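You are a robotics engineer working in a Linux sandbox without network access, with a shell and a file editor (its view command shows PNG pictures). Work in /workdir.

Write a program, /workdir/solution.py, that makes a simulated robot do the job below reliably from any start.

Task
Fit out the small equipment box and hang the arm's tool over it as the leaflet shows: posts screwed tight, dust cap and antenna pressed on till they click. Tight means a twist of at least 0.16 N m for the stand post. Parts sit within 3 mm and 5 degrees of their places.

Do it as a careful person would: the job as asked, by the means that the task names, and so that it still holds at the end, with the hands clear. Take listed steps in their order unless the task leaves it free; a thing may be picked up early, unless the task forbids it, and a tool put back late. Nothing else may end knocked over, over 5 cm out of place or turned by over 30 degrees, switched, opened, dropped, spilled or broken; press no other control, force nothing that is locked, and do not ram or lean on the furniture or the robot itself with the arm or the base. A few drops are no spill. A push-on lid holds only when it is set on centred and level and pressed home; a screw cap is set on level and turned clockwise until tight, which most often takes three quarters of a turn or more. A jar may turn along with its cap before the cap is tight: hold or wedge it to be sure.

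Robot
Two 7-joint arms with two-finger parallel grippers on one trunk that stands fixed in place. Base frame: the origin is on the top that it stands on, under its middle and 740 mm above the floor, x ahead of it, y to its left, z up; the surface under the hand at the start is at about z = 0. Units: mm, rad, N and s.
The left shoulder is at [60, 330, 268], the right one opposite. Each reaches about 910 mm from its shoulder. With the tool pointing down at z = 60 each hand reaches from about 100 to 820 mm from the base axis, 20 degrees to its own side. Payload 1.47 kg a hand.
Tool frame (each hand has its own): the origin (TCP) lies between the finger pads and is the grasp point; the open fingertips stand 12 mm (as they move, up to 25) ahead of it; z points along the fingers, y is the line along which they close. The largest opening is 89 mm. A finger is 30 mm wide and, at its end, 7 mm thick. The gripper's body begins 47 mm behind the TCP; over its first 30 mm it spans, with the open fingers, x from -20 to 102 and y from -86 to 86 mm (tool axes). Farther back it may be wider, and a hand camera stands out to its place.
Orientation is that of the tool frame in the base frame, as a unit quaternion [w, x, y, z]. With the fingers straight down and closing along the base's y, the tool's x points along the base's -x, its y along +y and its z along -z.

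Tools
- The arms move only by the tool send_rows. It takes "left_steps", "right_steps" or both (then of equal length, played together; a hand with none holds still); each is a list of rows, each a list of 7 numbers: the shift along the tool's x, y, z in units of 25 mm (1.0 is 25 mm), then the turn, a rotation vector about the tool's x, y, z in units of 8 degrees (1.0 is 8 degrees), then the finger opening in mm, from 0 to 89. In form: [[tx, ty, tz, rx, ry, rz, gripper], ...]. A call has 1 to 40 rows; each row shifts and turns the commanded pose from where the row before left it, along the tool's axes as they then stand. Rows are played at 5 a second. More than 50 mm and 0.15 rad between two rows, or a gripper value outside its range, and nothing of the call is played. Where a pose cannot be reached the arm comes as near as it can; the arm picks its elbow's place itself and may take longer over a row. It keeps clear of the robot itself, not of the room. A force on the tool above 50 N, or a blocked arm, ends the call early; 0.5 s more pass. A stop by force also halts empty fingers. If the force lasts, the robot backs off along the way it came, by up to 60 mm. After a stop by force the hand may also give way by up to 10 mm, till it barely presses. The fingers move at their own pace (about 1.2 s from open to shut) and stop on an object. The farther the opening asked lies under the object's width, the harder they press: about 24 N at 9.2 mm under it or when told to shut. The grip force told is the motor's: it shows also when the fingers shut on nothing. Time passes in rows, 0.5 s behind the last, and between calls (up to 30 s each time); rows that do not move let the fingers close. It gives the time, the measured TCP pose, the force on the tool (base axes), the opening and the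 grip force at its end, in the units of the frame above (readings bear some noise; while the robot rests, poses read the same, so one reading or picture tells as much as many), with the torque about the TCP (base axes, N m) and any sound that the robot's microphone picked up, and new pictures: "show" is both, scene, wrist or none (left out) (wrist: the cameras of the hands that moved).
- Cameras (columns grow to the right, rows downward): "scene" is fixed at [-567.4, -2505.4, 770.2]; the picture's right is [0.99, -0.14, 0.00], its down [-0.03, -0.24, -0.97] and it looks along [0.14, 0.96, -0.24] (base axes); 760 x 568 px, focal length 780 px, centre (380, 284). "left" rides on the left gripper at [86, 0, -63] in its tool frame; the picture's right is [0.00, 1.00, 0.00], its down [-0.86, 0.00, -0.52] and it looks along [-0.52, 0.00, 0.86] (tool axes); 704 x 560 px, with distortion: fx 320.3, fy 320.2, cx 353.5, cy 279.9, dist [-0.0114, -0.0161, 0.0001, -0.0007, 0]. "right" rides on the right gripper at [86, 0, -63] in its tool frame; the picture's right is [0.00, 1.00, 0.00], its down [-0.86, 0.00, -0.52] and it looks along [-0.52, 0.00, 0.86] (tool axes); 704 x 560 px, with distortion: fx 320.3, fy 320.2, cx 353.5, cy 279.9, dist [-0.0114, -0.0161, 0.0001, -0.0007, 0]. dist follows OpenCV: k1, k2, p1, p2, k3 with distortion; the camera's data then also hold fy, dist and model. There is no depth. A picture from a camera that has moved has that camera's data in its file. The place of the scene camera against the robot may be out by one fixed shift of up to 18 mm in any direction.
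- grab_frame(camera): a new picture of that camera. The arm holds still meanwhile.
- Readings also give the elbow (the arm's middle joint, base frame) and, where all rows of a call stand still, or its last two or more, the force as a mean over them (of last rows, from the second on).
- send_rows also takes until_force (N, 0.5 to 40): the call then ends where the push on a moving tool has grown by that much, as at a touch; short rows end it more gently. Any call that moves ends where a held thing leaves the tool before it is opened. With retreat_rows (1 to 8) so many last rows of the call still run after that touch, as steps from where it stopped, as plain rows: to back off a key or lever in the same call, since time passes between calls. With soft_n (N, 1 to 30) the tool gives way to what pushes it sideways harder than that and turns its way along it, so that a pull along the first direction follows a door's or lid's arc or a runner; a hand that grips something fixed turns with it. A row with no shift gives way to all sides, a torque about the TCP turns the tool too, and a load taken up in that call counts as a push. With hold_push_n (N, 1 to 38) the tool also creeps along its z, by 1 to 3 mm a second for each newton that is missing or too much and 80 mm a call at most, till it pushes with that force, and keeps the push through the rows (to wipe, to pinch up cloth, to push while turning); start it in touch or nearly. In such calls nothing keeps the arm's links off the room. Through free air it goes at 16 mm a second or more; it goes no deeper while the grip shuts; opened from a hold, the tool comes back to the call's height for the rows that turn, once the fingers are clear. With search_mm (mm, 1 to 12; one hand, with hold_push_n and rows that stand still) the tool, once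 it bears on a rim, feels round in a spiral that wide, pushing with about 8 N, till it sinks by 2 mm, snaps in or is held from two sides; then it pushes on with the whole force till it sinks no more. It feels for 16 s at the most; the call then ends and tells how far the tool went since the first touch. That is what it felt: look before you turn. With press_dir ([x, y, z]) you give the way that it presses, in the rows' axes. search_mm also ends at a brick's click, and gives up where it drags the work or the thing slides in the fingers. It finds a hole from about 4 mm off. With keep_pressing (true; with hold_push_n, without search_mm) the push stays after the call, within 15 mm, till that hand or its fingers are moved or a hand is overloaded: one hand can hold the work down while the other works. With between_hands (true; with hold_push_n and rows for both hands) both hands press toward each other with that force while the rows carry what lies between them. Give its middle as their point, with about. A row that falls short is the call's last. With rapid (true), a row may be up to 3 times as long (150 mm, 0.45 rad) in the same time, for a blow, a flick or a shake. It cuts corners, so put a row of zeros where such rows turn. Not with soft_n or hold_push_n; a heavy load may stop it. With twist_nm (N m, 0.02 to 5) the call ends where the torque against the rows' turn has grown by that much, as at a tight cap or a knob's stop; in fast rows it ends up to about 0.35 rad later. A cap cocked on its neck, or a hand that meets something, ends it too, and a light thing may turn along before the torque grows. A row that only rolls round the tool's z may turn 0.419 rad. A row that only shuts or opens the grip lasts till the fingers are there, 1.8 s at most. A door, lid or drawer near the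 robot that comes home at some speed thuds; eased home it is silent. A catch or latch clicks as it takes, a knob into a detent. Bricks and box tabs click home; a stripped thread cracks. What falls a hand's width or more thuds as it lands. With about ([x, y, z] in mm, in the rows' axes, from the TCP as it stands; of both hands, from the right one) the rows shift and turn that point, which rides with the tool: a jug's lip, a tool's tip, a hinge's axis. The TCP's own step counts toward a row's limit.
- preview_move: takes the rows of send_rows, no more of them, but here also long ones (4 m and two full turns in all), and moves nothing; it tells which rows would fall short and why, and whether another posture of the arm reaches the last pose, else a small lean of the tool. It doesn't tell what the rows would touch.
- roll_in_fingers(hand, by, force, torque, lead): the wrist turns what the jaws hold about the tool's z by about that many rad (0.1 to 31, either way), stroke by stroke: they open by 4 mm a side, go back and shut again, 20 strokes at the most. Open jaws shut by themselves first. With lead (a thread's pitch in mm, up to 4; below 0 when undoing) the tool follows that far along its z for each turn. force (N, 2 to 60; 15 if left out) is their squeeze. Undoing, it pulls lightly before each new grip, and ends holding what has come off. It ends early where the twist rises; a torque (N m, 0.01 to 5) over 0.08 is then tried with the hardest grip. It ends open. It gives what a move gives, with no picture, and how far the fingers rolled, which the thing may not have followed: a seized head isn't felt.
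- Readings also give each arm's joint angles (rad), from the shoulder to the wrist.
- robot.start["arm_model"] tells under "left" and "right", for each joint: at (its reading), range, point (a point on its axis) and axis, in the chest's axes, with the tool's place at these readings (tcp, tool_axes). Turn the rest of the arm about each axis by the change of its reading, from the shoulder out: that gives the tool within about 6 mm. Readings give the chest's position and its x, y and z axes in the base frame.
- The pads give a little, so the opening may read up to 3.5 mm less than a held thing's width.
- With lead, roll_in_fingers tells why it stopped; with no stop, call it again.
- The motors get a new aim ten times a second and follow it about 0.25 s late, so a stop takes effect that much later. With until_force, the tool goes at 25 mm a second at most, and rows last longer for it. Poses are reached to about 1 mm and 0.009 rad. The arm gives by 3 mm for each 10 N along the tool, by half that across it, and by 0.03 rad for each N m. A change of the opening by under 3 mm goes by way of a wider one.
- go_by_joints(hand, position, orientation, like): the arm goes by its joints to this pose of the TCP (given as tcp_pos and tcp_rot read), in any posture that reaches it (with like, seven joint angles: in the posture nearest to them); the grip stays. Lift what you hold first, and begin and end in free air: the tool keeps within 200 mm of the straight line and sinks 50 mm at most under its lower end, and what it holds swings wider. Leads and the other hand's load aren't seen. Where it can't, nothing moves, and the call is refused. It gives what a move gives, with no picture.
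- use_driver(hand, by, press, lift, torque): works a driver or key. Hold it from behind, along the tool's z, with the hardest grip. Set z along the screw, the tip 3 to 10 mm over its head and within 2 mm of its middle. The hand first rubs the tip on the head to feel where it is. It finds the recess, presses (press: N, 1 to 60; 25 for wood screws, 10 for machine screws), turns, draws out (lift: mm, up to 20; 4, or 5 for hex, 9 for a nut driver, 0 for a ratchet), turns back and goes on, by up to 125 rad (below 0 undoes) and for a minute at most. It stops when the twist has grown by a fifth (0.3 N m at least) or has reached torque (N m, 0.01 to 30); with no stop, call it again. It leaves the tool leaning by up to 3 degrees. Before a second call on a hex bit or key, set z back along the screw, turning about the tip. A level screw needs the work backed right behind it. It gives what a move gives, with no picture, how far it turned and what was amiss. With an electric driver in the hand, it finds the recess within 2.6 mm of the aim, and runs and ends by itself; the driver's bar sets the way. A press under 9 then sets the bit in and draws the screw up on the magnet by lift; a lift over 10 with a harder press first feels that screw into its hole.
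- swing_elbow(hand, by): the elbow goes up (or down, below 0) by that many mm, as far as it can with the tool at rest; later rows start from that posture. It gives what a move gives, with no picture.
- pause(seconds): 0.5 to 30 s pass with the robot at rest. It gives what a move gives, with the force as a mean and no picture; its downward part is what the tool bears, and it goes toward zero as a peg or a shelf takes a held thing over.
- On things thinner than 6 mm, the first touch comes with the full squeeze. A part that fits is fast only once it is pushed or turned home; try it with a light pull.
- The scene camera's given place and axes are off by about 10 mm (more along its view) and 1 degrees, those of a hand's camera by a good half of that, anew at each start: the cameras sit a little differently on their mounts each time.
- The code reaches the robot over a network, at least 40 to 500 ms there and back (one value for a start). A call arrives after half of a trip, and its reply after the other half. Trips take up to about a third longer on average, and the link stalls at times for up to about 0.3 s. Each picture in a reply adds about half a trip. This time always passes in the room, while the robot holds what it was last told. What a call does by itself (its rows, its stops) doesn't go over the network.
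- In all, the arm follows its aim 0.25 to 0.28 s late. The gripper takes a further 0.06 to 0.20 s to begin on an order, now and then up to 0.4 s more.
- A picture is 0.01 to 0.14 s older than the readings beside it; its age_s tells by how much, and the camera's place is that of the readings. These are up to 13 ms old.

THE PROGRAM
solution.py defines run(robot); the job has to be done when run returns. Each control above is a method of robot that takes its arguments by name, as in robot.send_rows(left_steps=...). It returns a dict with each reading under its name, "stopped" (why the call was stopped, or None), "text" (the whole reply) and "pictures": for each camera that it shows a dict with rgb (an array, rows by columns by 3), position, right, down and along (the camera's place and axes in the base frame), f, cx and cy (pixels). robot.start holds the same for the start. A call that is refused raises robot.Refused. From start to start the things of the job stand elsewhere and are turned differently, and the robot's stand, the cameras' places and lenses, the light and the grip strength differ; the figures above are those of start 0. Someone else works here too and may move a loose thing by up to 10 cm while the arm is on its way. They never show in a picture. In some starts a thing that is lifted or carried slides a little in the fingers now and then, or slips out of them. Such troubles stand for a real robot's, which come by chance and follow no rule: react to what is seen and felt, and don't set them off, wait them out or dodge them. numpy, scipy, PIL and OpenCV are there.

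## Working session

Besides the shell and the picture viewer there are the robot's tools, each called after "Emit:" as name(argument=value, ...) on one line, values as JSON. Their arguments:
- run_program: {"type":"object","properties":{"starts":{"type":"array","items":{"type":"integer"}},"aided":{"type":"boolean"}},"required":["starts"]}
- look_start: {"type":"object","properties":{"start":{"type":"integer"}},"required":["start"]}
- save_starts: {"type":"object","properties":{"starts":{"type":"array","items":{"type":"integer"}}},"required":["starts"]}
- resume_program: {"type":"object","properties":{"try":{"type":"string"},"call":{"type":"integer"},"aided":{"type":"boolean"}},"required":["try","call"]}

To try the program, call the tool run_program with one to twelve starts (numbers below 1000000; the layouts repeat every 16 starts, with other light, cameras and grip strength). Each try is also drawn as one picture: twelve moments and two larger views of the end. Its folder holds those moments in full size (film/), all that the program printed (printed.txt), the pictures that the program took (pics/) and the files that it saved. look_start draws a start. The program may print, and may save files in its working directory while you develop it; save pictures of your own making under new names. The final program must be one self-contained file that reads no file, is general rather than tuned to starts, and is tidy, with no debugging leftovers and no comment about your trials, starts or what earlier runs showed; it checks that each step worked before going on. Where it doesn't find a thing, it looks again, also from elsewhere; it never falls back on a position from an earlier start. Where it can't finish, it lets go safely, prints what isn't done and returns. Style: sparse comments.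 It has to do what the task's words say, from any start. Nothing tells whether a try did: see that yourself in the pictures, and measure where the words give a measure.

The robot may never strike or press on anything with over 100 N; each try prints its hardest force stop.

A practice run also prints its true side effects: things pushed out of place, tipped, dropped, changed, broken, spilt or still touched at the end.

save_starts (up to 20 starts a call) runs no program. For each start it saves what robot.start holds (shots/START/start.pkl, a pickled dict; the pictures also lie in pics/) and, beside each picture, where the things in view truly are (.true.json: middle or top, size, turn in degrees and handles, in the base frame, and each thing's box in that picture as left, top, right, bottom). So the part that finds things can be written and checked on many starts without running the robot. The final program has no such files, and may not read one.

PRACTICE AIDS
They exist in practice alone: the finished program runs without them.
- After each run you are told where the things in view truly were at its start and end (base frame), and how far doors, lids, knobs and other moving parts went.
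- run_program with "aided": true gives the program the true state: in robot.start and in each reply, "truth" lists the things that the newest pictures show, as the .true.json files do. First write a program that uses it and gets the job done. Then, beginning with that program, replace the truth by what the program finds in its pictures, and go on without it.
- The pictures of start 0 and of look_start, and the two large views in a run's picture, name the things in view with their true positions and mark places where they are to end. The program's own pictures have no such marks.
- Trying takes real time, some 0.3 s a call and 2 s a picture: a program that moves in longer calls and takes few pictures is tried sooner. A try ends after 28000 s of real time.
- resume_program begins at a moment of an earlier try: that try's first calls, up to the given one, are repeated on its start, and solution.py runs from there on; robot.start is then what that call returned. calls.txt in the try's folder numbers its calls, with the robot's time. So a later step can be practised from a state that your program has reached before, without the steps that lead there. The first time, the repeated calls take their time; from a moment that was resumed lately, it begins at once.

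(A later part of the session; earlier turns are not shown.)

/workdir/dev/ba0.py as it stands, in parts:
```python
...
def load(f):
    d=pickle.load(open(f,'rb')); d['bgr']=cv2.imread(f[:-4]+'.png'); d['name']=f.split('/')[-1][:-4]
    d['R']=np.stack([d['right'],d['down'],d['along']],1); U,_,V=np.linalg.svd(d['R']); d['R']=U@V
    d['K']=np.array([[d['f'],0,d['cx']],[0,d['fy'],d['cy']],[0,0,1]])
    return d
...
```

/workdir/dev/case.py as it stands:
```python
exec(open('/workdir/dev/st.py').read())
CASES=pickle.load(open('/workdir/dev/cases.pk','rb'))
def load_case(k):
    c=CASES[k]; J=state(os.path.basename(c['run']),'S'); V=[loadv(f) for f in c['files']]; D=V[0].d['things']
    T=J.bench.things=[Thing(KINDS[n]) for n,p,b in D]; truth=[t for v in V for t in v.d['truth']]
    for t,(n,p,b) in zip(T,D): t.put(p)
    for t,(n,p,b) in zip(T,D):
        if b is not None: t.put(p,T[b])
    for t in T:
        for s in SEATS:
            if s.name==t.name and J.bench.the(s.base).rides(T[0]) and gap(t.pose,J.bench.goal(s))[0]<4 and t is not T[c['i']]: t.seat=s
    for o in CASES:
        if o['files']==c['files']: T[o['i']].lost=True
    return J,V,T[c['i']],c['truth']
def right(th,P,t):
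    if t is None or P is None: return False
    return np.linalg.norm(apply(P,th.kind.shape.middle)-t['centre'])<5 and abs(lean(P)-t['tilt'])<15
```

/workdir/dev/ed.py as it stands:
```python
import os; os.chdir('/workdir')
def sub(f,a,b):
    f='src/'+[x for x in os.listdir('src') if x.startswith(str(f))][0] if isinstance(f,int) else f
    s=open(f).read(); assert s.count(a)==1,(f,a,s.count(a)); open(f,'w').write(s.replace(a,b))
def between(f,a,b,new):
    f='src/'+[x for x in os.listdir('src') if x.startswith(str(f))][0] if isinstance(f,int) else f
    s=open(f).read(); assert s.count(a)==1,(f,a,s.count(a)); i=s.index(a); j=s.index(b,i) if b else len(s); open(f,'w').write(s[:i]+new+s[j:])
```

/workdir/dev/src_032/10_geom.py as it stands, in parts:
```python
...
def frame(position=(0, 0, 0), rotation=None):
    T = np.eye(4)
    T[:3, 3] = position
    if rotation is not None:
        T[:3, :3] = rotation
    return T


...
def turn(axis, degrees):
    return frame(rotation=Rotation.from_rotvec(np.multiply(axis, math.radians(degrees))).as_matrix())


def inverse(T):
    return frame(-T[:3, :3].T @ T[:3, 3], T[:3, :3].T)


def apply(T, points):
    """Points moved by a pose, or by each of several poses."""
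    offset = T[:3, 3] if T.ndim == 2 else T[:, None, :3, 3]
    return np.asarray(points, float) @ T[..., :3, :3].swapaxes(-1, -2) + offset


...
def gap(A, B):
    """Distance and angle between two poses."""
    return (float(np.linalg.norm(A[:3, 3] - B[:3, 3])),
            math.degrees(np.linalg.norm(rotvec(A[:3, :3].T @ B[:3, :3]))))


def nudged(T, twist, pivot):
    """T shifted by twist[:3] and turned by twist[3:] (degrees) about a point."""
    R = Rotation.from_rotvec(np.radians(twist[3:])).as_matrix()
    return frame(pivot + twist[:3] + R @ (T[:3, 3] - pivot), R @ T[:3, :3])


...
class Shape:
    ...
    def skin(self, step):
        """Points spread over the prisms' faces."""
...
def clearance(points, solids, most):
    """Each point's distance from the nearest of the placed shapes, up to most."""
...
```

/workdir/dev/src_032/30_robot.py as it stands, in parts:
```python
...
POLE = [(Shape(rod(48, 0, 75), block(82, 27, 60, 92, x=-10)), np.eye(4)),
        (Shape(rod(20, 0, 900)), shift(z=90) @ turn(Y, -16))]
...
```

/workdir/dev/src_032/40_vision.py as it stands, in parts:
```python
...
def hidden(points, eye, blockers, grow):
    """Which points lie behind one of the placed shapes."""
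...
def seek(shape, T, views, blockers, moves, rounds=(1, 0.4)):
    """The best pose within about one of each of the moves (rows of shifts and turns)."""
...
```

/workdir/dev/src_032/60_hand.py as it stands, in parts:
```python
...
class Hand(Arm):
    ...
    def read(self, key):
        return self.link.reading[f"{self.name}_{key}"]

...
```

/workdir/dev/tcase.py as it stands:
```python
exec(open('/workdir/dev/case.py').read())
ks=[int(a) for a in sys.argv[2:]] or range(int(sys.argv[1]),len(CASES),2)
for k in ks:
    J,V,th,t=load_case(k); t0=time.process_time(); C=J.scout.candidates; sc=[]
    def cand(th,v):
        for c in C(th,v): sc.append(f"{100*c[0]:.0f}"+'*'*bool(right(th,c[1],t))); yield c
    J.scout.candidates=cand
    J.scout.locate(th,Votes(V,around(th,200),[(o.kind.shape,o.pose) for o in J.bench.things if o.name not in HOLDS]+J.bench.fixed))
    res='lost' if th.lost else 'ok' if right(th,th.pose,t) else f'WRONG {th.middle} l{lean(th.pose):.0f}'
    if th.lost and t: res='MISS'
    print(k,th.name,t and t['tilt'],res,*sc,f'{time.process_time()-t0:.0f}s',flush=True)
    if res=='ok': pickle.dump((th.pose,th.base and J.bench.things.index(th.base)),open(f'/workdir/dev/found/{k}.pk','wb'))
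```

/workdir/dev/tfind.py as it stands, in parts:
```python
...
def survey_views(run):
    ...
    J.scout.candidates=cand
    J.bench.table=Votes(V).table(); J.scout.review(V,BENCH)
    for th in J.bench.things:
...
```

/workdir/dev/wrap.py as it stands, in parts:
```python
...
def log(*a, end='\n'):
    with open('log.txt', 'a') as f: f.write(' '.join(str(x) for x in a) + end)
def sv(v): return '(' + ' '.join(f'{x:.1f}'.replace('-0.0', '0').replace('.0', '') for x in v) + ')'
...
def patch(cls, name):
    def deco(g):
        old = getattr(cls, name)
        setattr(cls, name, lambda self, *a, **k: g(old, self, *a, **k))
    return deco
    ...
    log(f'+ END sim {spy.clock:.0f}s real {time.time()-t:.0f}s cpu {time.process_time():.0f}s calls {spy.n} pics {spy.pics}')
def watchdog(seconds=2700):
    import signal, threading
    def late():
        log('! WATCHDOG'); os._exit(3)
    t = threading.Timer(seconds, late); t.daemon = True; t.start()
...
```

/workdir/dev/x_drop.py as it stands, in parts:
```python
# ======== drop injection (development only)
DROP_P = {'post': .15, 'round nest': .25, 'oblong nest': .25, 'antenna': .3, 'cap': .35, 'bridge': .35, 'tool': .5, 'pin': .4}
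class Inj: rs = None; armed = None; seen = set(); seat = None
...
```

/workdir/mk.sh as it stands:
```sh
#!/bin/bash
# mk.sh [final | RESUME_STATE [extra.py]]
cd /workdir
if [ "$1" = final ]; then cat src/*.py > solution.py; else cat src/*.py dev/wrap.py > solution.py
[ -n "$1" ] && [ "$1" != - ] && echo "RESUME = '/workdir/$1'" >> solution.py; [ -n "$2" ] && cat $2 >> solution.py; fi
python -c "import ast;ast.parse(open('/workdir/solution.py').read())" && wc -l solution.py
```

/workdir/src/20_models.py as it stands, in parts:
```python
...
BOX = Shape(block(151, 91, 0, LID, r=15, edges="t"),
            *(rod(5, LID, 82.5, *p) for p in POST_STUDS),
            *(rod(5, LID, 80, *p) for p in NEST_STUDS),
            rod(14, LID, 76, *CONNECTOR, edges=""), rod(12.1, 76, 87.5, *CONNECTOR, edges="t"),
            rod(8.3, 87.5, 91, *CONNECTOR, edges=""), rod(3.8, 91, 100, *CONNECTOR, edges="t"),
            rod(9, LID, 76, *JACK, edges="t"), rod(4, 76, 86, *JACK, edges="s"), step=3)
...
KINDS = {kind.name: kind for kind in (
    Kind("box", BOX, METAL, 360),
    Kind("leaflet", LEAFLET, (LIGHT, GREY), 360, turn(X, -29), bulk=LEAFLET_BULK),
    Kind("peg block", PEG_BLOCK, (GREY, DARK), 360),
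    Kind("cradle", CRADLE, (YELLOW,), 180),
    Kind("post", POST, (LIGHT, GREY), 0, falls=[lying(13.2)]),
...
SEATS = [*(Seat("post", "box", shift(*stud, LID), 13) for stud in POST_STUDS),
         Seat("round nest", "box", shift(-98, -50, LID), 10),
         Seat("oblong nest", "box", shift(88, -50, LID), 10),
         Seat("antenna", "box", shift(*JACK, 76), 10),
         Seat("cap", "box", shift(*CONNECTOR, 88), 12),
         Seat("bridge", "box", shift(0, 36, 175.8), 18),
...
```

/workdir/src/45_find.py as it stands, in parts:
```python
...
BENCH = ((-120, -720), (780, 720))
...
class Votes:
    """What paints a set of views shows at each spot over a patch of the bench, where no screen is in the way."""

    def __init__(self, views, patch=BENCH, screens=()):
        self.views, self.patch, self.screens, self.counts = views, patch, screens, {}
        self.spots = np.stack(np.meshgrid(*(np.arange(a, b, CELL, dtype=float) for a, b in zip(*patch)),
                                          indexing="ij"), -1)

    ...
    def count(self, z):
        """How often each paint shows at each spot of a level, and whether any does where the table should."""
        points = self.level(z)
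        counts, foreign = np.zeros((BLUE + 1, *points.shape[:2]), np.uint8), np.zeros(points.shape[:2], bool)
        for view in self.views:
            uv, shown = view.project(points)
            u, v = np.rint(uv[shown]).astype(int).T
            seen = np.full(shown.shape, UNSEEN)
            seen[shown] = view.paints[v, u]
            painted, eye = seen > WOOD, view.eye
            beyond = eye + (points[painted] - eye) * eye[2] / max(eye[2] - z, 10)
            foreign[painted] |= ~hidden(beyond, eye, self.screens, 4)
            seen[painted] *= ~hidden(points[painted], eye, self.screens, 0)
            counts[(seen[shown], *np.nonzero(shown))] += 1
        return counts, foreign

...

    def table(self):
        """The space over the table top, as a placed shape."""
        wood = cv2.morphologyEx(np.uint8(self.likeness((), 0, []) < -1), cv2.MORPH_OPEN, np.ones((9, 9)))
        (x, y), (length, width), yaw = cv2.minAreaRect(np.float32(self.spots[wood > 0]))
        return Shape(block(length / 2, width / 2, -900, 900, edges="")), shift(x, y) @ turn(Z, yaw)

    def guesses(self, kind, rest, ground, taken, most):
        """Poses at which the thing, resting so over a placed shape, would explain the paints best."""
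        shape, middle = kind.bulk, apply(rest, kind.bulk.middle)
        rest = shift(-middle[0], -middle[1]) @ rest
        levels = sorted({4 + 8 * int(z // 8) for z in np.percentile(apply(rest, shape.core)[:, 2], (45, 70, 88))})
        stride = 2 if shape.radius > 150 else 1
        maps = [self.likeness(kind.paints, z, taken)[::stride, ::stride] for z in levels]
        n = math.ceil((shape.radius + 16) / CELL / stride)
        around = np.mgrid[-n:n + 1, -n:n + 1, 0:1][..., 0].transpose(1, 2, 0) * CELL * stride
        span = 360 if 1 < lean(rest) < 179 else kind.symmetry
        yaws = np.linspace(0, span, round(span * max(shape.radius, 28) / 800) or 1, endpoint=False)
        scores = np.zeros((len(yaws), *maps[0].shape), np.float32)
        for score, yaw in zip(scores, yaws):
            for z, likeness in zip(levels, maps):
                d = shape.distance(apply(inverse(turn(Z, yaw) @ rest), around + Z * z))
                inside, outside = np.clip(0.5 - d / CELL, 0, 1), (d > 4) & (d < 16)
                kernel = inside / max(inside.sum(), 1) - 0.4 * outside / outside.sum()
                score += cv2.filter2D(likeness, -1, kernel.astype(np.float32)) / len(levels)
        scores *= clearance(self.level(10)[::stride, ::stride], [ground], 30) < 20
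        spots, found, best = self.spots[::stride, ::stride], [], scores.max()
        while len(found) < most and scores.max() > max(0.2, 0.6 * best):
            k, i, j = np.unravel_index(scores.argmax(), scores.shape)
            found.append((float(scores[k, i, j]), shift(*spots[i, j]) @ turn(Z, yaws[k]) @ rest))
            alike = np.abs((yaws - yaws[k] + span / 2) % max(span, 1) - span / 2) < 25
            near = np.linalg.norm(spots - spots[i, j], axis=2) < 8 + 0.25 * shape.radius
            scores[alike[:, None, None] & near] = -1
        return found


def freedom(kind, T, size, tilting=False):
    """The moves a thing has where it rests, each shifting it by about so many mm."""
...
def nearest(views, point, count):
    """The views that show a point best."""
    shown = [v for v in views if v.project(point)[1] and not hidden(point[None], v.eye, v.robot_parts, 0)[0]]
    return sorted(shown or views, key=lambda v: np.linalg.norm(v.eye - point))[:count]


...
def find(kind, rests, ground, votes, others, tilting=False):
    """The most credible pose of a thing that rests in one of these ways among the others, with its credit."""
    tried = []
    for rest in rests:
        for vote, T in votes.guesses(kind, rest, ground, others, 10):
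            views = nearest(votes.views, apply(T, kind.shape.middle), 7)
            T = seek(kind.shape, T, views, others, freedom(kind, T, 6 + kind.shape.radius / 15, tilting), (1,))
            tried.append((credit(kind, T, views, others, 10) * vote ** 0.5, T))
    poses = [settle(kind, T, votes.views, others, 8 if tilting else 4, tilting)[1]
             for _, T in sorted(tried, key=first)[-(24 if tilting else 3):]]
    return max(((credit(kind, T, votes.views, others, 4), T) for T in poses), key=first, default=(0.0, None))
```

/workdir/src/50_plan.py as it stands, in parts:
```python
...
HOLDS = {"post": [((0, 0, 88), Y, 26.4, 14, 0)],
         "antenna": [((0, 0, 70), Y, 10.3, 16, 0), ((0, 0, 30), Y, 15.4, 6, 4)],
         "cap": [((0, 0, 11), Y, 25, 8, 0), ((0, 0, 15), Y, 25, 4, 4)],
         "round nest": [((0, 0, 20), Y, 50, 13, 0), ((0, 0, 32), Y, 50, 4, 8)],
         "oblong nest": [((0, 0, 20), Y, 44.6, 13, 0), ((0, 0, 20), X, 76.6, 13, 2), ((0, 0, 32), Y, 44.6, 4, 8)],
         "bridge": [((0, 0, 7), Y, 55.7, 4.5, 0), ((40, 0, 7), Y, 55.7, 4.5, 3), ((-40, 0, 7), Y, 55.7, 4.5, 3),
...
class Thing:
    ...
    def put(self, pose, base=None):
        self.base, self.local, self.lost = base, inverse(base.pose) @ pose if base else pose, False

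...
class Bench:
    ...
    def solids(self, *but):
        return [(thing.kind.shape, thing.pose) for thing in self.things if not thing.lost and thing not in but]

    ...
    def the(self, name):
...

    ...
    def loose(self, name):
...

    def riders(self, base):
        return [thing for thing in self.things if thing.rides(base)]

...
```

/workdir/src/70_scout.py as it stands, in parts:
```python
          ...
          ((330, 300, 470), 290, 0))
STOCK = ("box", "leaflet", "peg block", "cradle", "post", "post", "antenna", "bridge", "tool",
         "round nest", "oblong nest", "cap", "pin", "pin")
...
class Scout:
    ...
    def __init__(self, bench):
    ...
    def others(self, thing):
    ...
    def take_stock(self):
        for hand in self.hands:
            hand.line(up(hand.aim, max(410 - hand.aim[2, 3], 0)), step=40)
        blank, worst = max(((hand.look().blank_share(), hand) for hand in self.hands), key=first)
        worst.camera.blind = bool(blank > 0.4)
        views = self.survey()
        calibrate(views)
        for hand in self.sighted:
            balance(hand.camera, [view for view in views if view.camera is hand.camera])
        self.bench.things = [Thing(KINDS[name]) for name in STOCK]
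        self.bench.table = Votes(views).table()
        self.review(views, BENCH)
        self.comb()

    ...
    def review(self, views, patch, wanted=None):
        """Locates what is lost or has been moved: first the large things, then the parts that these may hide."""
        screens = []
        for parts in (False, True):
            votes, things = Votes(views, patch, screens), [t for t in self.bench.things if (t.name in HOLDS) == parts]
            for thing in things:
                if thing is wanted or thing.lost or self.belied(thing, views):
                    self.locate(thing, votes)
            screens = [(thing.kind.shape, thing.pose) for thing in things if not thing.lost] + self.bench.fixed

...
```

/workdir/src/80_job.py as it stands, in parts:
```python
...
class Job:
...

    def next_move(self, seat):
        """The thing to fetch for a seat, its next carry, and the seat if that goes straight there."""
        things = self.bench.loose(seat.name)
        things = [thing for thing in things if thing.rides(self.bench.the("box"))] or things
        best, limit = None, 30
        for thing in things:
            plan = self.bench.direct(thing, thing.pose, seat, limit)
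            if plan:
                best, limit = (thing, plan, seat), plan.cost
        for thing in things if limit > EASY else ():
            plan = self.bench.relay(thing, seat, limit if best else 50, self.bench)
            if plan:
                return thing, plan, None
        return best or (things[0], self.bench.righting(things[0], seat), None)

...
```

```bash
cd /workdir && cat > dev/x_move.py <<'E'

# ======== belief perturbation (development only)
class Mv: rs = None; seen = set()
def displace(J, th):
    b, rs = J.bench, Mv.rs; group = b.riders(th); others = b.solids(*group) + b.fixed
    for _ in range(200):
        a = rs.uniform(0, 6.28); d = rs.uniform(25, 100); P = nudged(th.pose, np.r_[d * np.cos(a), d * np.sin(a), 0, 0, 0, rs.uniform(-15, 15)], th.middle)
        pts = apply(P, th.kind.shape.skin(8))
        if clearance(pts, others, 20).min() > 15 and clearance(pts, [b.table], 1).max() < -20:
            log('+ MOVE', th.name, sv((P - th.pose)[:3, 3])); th.put(P, th.base); return
@patch(Job, 'next_move')
def _(old, self, seat):
    if Mv.rs is None: Mv.rs = np.random.default_rng(int(abs(self.hands[0].camera.fix[1, 3]) * 1e5) % 2 ** 31)
    if seat not in Mv.seen:
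        Mv.seen.add(seat); r = Mv.rs.random(); j = SEATS.index(seat); th = self.bench.loose(seat.name)[0]
        if r < .25 and not th.base: displace(self, th)
        elif r < .15 and th.base.name == 'peg block': displace(self, th.base)
        elif r > .88 and j < 4: displace(self, self.bench.the('box'))
    return old(self, seat)
E
python3 - <<'E'
s=open('/workdir/dev/x_drop.py').read()
s=s.replace("{'post': .15, 'round nest': .25, 'oblong nest': .25, 'antenna': .3, 'cap': .35, 'bridge': .35, 'tool': .5, 'pin': .4}","{'post': .2, 'round nest': .1, 'oblong nest': .1, 'antenna': .1, 'cap': .25, 'bridge': .25, 'tool': .25, 'pin': .1}")
open('/workdir/dev/x_drop.py','w').write(s)
E
cat dev/x_drop.py dev/x_move.py > /tmp/x.py; sed -i 's/seconds=2700/seconds=2400/' dev/wrap.py; ./mk.sh - /tmp/x.py; export OMP_NUM_THREADS=1 OPENBLAS_NUM_THREADS=1; (python3 dev/tfind.py 8 13 & python3 dev/tfind.py 14 15; wait) | cut -c1-200
```

```text
2330 solution.py
8 box 68 lea 65 peg 70 cra 76 pos 60 pos 52 ant 69 bri 86 too 71 rou 73 obl 61 cap 83 pin 58 pin 58 36
14 box 68 lea 60 peg 71 cra 77 pos 60 pos 55 ant 70 bri 87 too 71 rou 72 obl 67 cap 83 pin 62 pin 55 39
13 box 65 !!leaflet LOST 0.13 peg 70 cra 74 pos 60 pos 60 ant 69 bri 86 too 70 rou 69 obl 65 cap 84 pin 58 pin 57 36
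15 box 66 lea 61 peg 70 cra 72 pos 59 pos 58 ant 67 bri 86 too 70 rou 74 obl 65 cap 82 pin 59 pin 56 35
```

```bash
cd /workdir && export OMP_NUM_THREADS=1 OPENBLAS_NUM_THREADS=1; cat > /tmp/a.py <<'E'
import sys; A=sys.argv[1:]; sys.argv=sys.argv[:1]
exec(open('/workdir/dev/tfind.py').read())
kind=KINDS['leaflet']; S=pickle.load(open('/workdir/runs/033_start93/stateS.pk','rb')); P={n:p for n,p,b in S['things']}
for run in [RUNS[13]]+glob.glob('/workdir/runs/03*77')+glob.glob('/workdir/runs/0*45'):
    V,_=survey_views(run); votes=Votes(V); tab=votes.table(); others=POLE+[(BOX,P['box'])]; out=[]
    for i,(vote,T) in enumerate(votes.guesses(kind,kind.rest,tab,others,10)):
        d=(inverse(P['leaflet']@turn(X,29))@T)[:2,3]
        if gap(T,P['leaflet'])[1]<40:
            T2=seek(kind.shape,T,nearest(V,apply(T,kind.shape.middle),7),others,freedom(kind,T,6+kind.shape.radius/15),(1,))
            out.append(f'{i} {vote:.2f}:({d[0]:.0f},{d[1]:.0f})/{gap(T,P["leaflet"])[1]:.0f} > {gap(T2,P["leaflet"])[0]:.0f}/{gap(T2,P["leaflet"])[1]:.0f}')
    print(run[-11:],len(V),*out,flush=True)
E
python3 /tmp/a.py
```

```text
011_start29 14 2 0.61:(79,-680)/6 > 681/3 8 0.59:(226,-666)/9 > 709/4
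032_start77 14 0 0.65:(-6,-9)/6 > 1/0 2 0.62:(215,-673)/0 > 690/6 3 0.61:(85,-685)/6 > 678/3 5 0.60:(47,49)/21 > 64/17 6 0.60:(-101,-700)/6 > 694/5 9 0.60:(7,66)/6 > 76/1
030_start77 14 0 0.61:(215,-673)/0 > 717/3 1 0.61:(79,-680)/6 > 678/3 6 0.60:(-107,-695)/6 > 693/3
028_start45 14 0 0.62:(221,-678)/6 > 686/9 5 0.60:(142,-682)/6 > 678/9 8 0.60:(63,-686)/6 > 683/2
032_start45 14 0 0.64:(-6,-9)/6 > 2/0 1 0.62:(221,-678)/6 > 686/9 3 0.61:(36,48)/21 > 49/15 7 0.60:(142,-682)/6 > 677/10 9 0.60:(-101,-700)/6 > 694/3
```

```bash
cd /workdir && export OMP_NUM_THREADS=1 OPENBLAS_NUM_THREADS=1; cat > /tmp/e.py <<'E'
exec(open('/workdir/dev/ed.py').read())
sub(45,'''    def __init__(self, views, patch=BENCH, screens=()):
        self.views, self.patch, self.screens, self.counts = views, patch, screens, {}''','''    def __init__(self, views, patch=BENCH, screens=(), table=None):
        self.views, self.patch, self.screens, self.table, self.counts = views, patch, screens, table, {}''')
sub(45,'''            foreign[painted] |= ~hidden(beyond, eye, self.screens, 4)
''','''            if self.table and painted.any():
                foreign[painted] |= (clearance(beyond, [self.table], 1) < -10) & ~hidden(beyond, eye, self.screens, 4)
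''')
sub(45,"    def table(self):","    def find_table(self):")
sub(45,"[ground], 30) < 20\n","[ground], 30) < 20 - shape.radius / 4\n")
sub(45,'''    def guesses(self, kind, rest, ground, taken, most):''','''    def guesses(self, kind, rest, ground, taken):''')
sub(45,"while len(found) < most and","while len(found) < 10 * stride and")
sub(45,"votes.guesses(kind, rest, ground, others, 10)","votes.guesses(kind, rest, ground, others)")
sub(70,"Votes(views).table()","Votes(views).find_table()")
sub(70,'''            votes, things = Votes(views, patch, screens), [t for t in self.bench.things if (t.name in HOLDS) == parts]
''','''            votes = Votes(views, patch, screens, self.bench.table)
            things = [thing for thing in self.bench.things if (thing.name in HOLDS) == parts]
''')
sub('dev/tfind.py','Votes(V).table()','Votes(V).find_table()')
sub('dev/tcase.py','+J.bench.fixed))','+J.bench.fixed,J.bench.table))')
E
python3 /tmp/e.py; cat > dev/tbig.py <<'E'
import sys; A=sys.argv[1:]; sys.argv=sys.argv[:1]
exec(open('/workdir/dev/tfind.py').read())
for run in sorted(r for a in A for r in glob.glob('/workdir/runs/'+a)):
    if run.endswith('65'): continue
    V,_=survey_views(run); S=pickle.load(open(run+'/stateS.pk','rb')); P={n:p for n,p,b in S['things']}
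    tab=Votes(V).find_table(); votes=Votes(V,table=tab); out=[]; others=list(POLE)
    for n in ('box','leaflet','peg block'):
        kind=KINDS[n]; G=votes.guesses(kind,kind.rest,tab,others); hit='MISS'
        for i,(vote,T) in enumerate(G):
            g=gap(T@frame(kind.shape.middle),P[n]@frame(kind.shape.middle))
            if g[0]<45 and g[1]<12: hit=f'{i}:{100*vote:.0f}>{100*G[-1][0]:.0f} {g[0]:.0f}/{g[1]:.0f}'; break
        out.append(n[0]+hit); others.append((kind.shape,P[n]))
    print(run[-2:],*out,flush=True)
E
python3 dev/tbig.py '033*' 028*45 028*47 > /tmp/o1 & python3 dev/tbig.py '030*' 028*37 028*46 > /tmp/o2; wait; paste /tmp/o1 /tmp/o2
```

```text
45 b1:92>71 14/1 l0:58>43 22/9 p1:101>89 3/0	37 b1:97>71 14/2 l0:64>42 28/0 p1:115>94 1/0
47 b1:96>71 8/2 l1:61>42 11/0 p3:105>94 2/3	46 b1:90>71 11/2 lMISS p1:112>90 1/4
80 b1:94>71 2/2 l1:64>45 12/3 p1:110>90 2/4	64 b1:95>71 6/2 l1:61>42 15/3 p1:112>92 3/4
81 b1:100>71 10/2 l1:63>44 8/2 p1:111>93 2/2	66 b1:92>70 4/2 l2:60>42 18/0 p1:116>92 3/4
82 b1:97>71 5/2 l2:61>44 18/0 p1:116>95 1/4	67 b1:97>72 7/2 l1:62>42 11/3 p1:115>93 1/1
83 b1:95>71 6/2 l1:62>43 10/3 p1:111>95 2/1	68 b1:98>71 8/2 l1:62>42 14/2 p1:123>98 2/1
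84 b1:98>70 10/2 l1:65>45 13/2 p1:117>98 2/1	69 b1:98>70 6/2 l0:64>42 23/0 p1:109>91 1/0
86 b1:100>73 4/2 l0:75>47 7/0 p1:108>90 2/2	71 b1:96>71 6/2 l0:64>43 20/6 p1:114>91 2/2
87 b1:99>72 5/2 l1:62>46 20/5 p1:116>92 1/2	72 b1:99>71 7/2 l1:61>43 12/1 p1:107>87 4/5
88 b1:100>71 6/2 l1:62>45 4/1 p1:108>87 5/5	74 b1:92>71 3/2 l2:60>42 17/0 p1:109>86 3/3
89 b1:100>70 1/2 l0:66>44 14/1 p1:107>90 6/5	75 b1:102>72 9/2 l0:73>46 4/4 p1:113>89 3/1
91 b1:102>73 10/2 l0:74>46 3/4 p1:112>87 3/1	77 b1:91>71 7/1 l0:57>44 22/9 p1:102>89 2/0
93 b1:92>72 7/1 l0:62>51 5/3 p1:106>92 3/0	79 b1:97>72 9/2 l1:59>41 21/0 p1:108>94 2/3
94 b1:92>71 10/2 l0:66>48 16/2 p1:109>89 2/4	
```

```bash
cd /workdir && export OMP_NUM_THREADS=1 OPENBLAS_NUM_THREADS=1; cat > /tmp/e.py <<'E'
exec(open('/workdir/dev/ed.py').read())
sub(45,"while len(found) < 10 * stride and","while len(found) < 10 * stride ** 2 and")
sub(45,"% max(span, 1) - span / 2) < 25\n","% max(span, 1) - span / 2) < 25 / stride ** 2\n")
sub(45,"axis=2) < 8 + 0.25 * shape.radius","axis=2) < 8 + min(shape.radius / 4, 25)")
E
python3 /tmp/e.py; cat > dev/tbig.py <<'E'
import sys; A=sys.argv[1:]; sys.argv=sys.argv[:1]
exec(open('/workdir/dev/tfind.py').read())
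for run in sorted(r for a in A for r in glob.glob('/workdir/runs/'+a)):
    if run.endswith('65'): continue
    V,_=survey_views(run); S=pickle.load(open(run+'/stateS.pk','rb')); P={n:p for n,p,b in S['things']}
    tab=Votes(V).find_table(); votes=Votes(V,table=tab); out=[]; others=list(POLE)
    for n in ('box','leaflet'):
        kind=KINDS[n]; G=votes.guesses(kind,kind.rest,tab,others); hit=[]
        for i,(vote,T) in enumerate(G):
            g=gap(T@frame(kind.shape.middle),P[n]@frame(kind.shape.middle))
            if g[0]<70 and g[1]<15:
                T=seek(kind.shape,T,nearest(V,apply(T,kind.shape.middle),7),others,freedom(kind,T,6+kind.shape.radius/15),(1,))
                if gap(T,P[n])[0]<5 and gap(T,P[n])[1]<1.5: hit.append(i)
        out.append(n[0]+str(hit).replace(' ','')); others.append((kind.shape,P[n]))
    print(run[-2:],*out,end=' | ',flush=True)
E
python3 dev/tbig.py '033*' '028*' > /tmp/o1 & python3 dev/tbig.py '030*' '027*' > /tmp/o2; wait; cat /tmp/o1 /tmp/o2
```

```text
34 b[1] l[4,12,29,37] | 35 b[1,5] l[2,7,9,26,27] | 36 b[1,3,5,23] l[3,9,24,36] | 37 b[1,3,7] l[0,8,10,21] | 40 b[1,3,5] l[4,12,28] | 42 b[1,7] l[4,22,27] | 43 b[1,3,5,9] l[0,1,8] | 45 b[1,7,9] l[1,2,21] | 46 b[1,3] l[] | 47 b[1,3] l[4,25] | 48 b[1,3,7] l[3,7,14,29,31,36,38] | 54 b[1,3] l[0,1] | 80 b[1,3,5] l[2,10,22,35] | 81 b[1,3] l[1,5,26,28] | 82 b[1,3] l[5,13,19] | 83 b[1,5,7] l[3,9,12,24] | 84 b[1,3] l[1,9,12,20] | 86 b[1,3] l[0,1] | 87 b[1,3] l[4,7,17] | 88 b[1,3,9] l[3,11,22] | 89 b[1,3] l[0,7,11,38,39] | 91 b[1] l[0,1,11,22,31] | 93 b[1,5] l[0,2,11,34] | 94 b[1,3] l[0,1,18,35,36] | 32 b[1,3,7] l[3,8,9,25,27,39] | 33 b[1,7] l[5,7,10,18,28] | 38 b[1,3] l[0,1] | 39 b[1,3] l[1,8,26,29,35] | 41 b[1,3] l[1,36] | 44 b[1,3,9] l[0,9,14,21,30,36] | 64 b[1,3,7] l[3,9,10,26,39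] | 66 b[1,3,31] l[4,8,10,15,25] | 67 b[1,5] l[3,10,12,26,33,35] | 68 b[1,3,19] l[2,8,10,23,25,35] | 69 b[1,3] l[0,4,14,22] | 71 b[1,3] l[0,9,26,29] | 72 b[1,3] l[5,14,23] | 74 b[1,7] l[6,8,21,25] | 75 b[1,3,11] l[0,1,2,23] | 77 b[1,7] l[1,19] | 79 b[1,3] l[5,10,19] | 
```

```bash
cd /workdir && export OMP_NUM_THREADS=1 OPENBLAS_NUM_THREADS=1; grep -h "locate leaflet" runs/028_start46/log.txt runs/033_start94/log.txt; (python3 dev/tfind.py 028_start46 13 6 & python3 dev/tcase.py 0 104 15 35 57 73; wait) | cut -c1-200
```

```text
. locate leaflet [0.62] (479.4 -598.9 0) y-180 l29   3s
. locate leaflet [0.57] (489.9 88 0) y-92 l29   2s
028_start46 box 66 lea 57 peg 68 cra 75 pos 57 pos 53 ant 66 bri 86 too 69 rou 73 obl 66 cap 83 pin 59 pin 55 44
13 box 65 lea 53 peg 70 cra 74 pos 60 pos 60 ant 69 bri 86 too 70 rou 69 obl 65 cap 84 pin 58 pin 57 47
6 box 65 lea 57 peg 68 cra 67 pos 59 pos 57 ant 66 bri 85 too 50 rou 69 obl 61 cap 80 pin 56!!351/32 pin 58 60
104 tool 67 ok 25 11 14 24 51* 7 7 165s
15 post 36 ok 1 6 26 7 15 45* 35 6 42s
35 post 90 ok 2 2 50* 6 14 37* 5 11 45s
57 post 90 ok 3 5 3 50* 10 6 52* 12 2 46s
73 post 60 ok 2 3 10 7 8 48* 5 4 50s
```

```bash
cd /workdir && ./mk.sh - /tmp/x.py; grep -n "Votes\|\.table()" dev/wrap.py dev/x_drop.py
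```

```text
2332 solution.py
```

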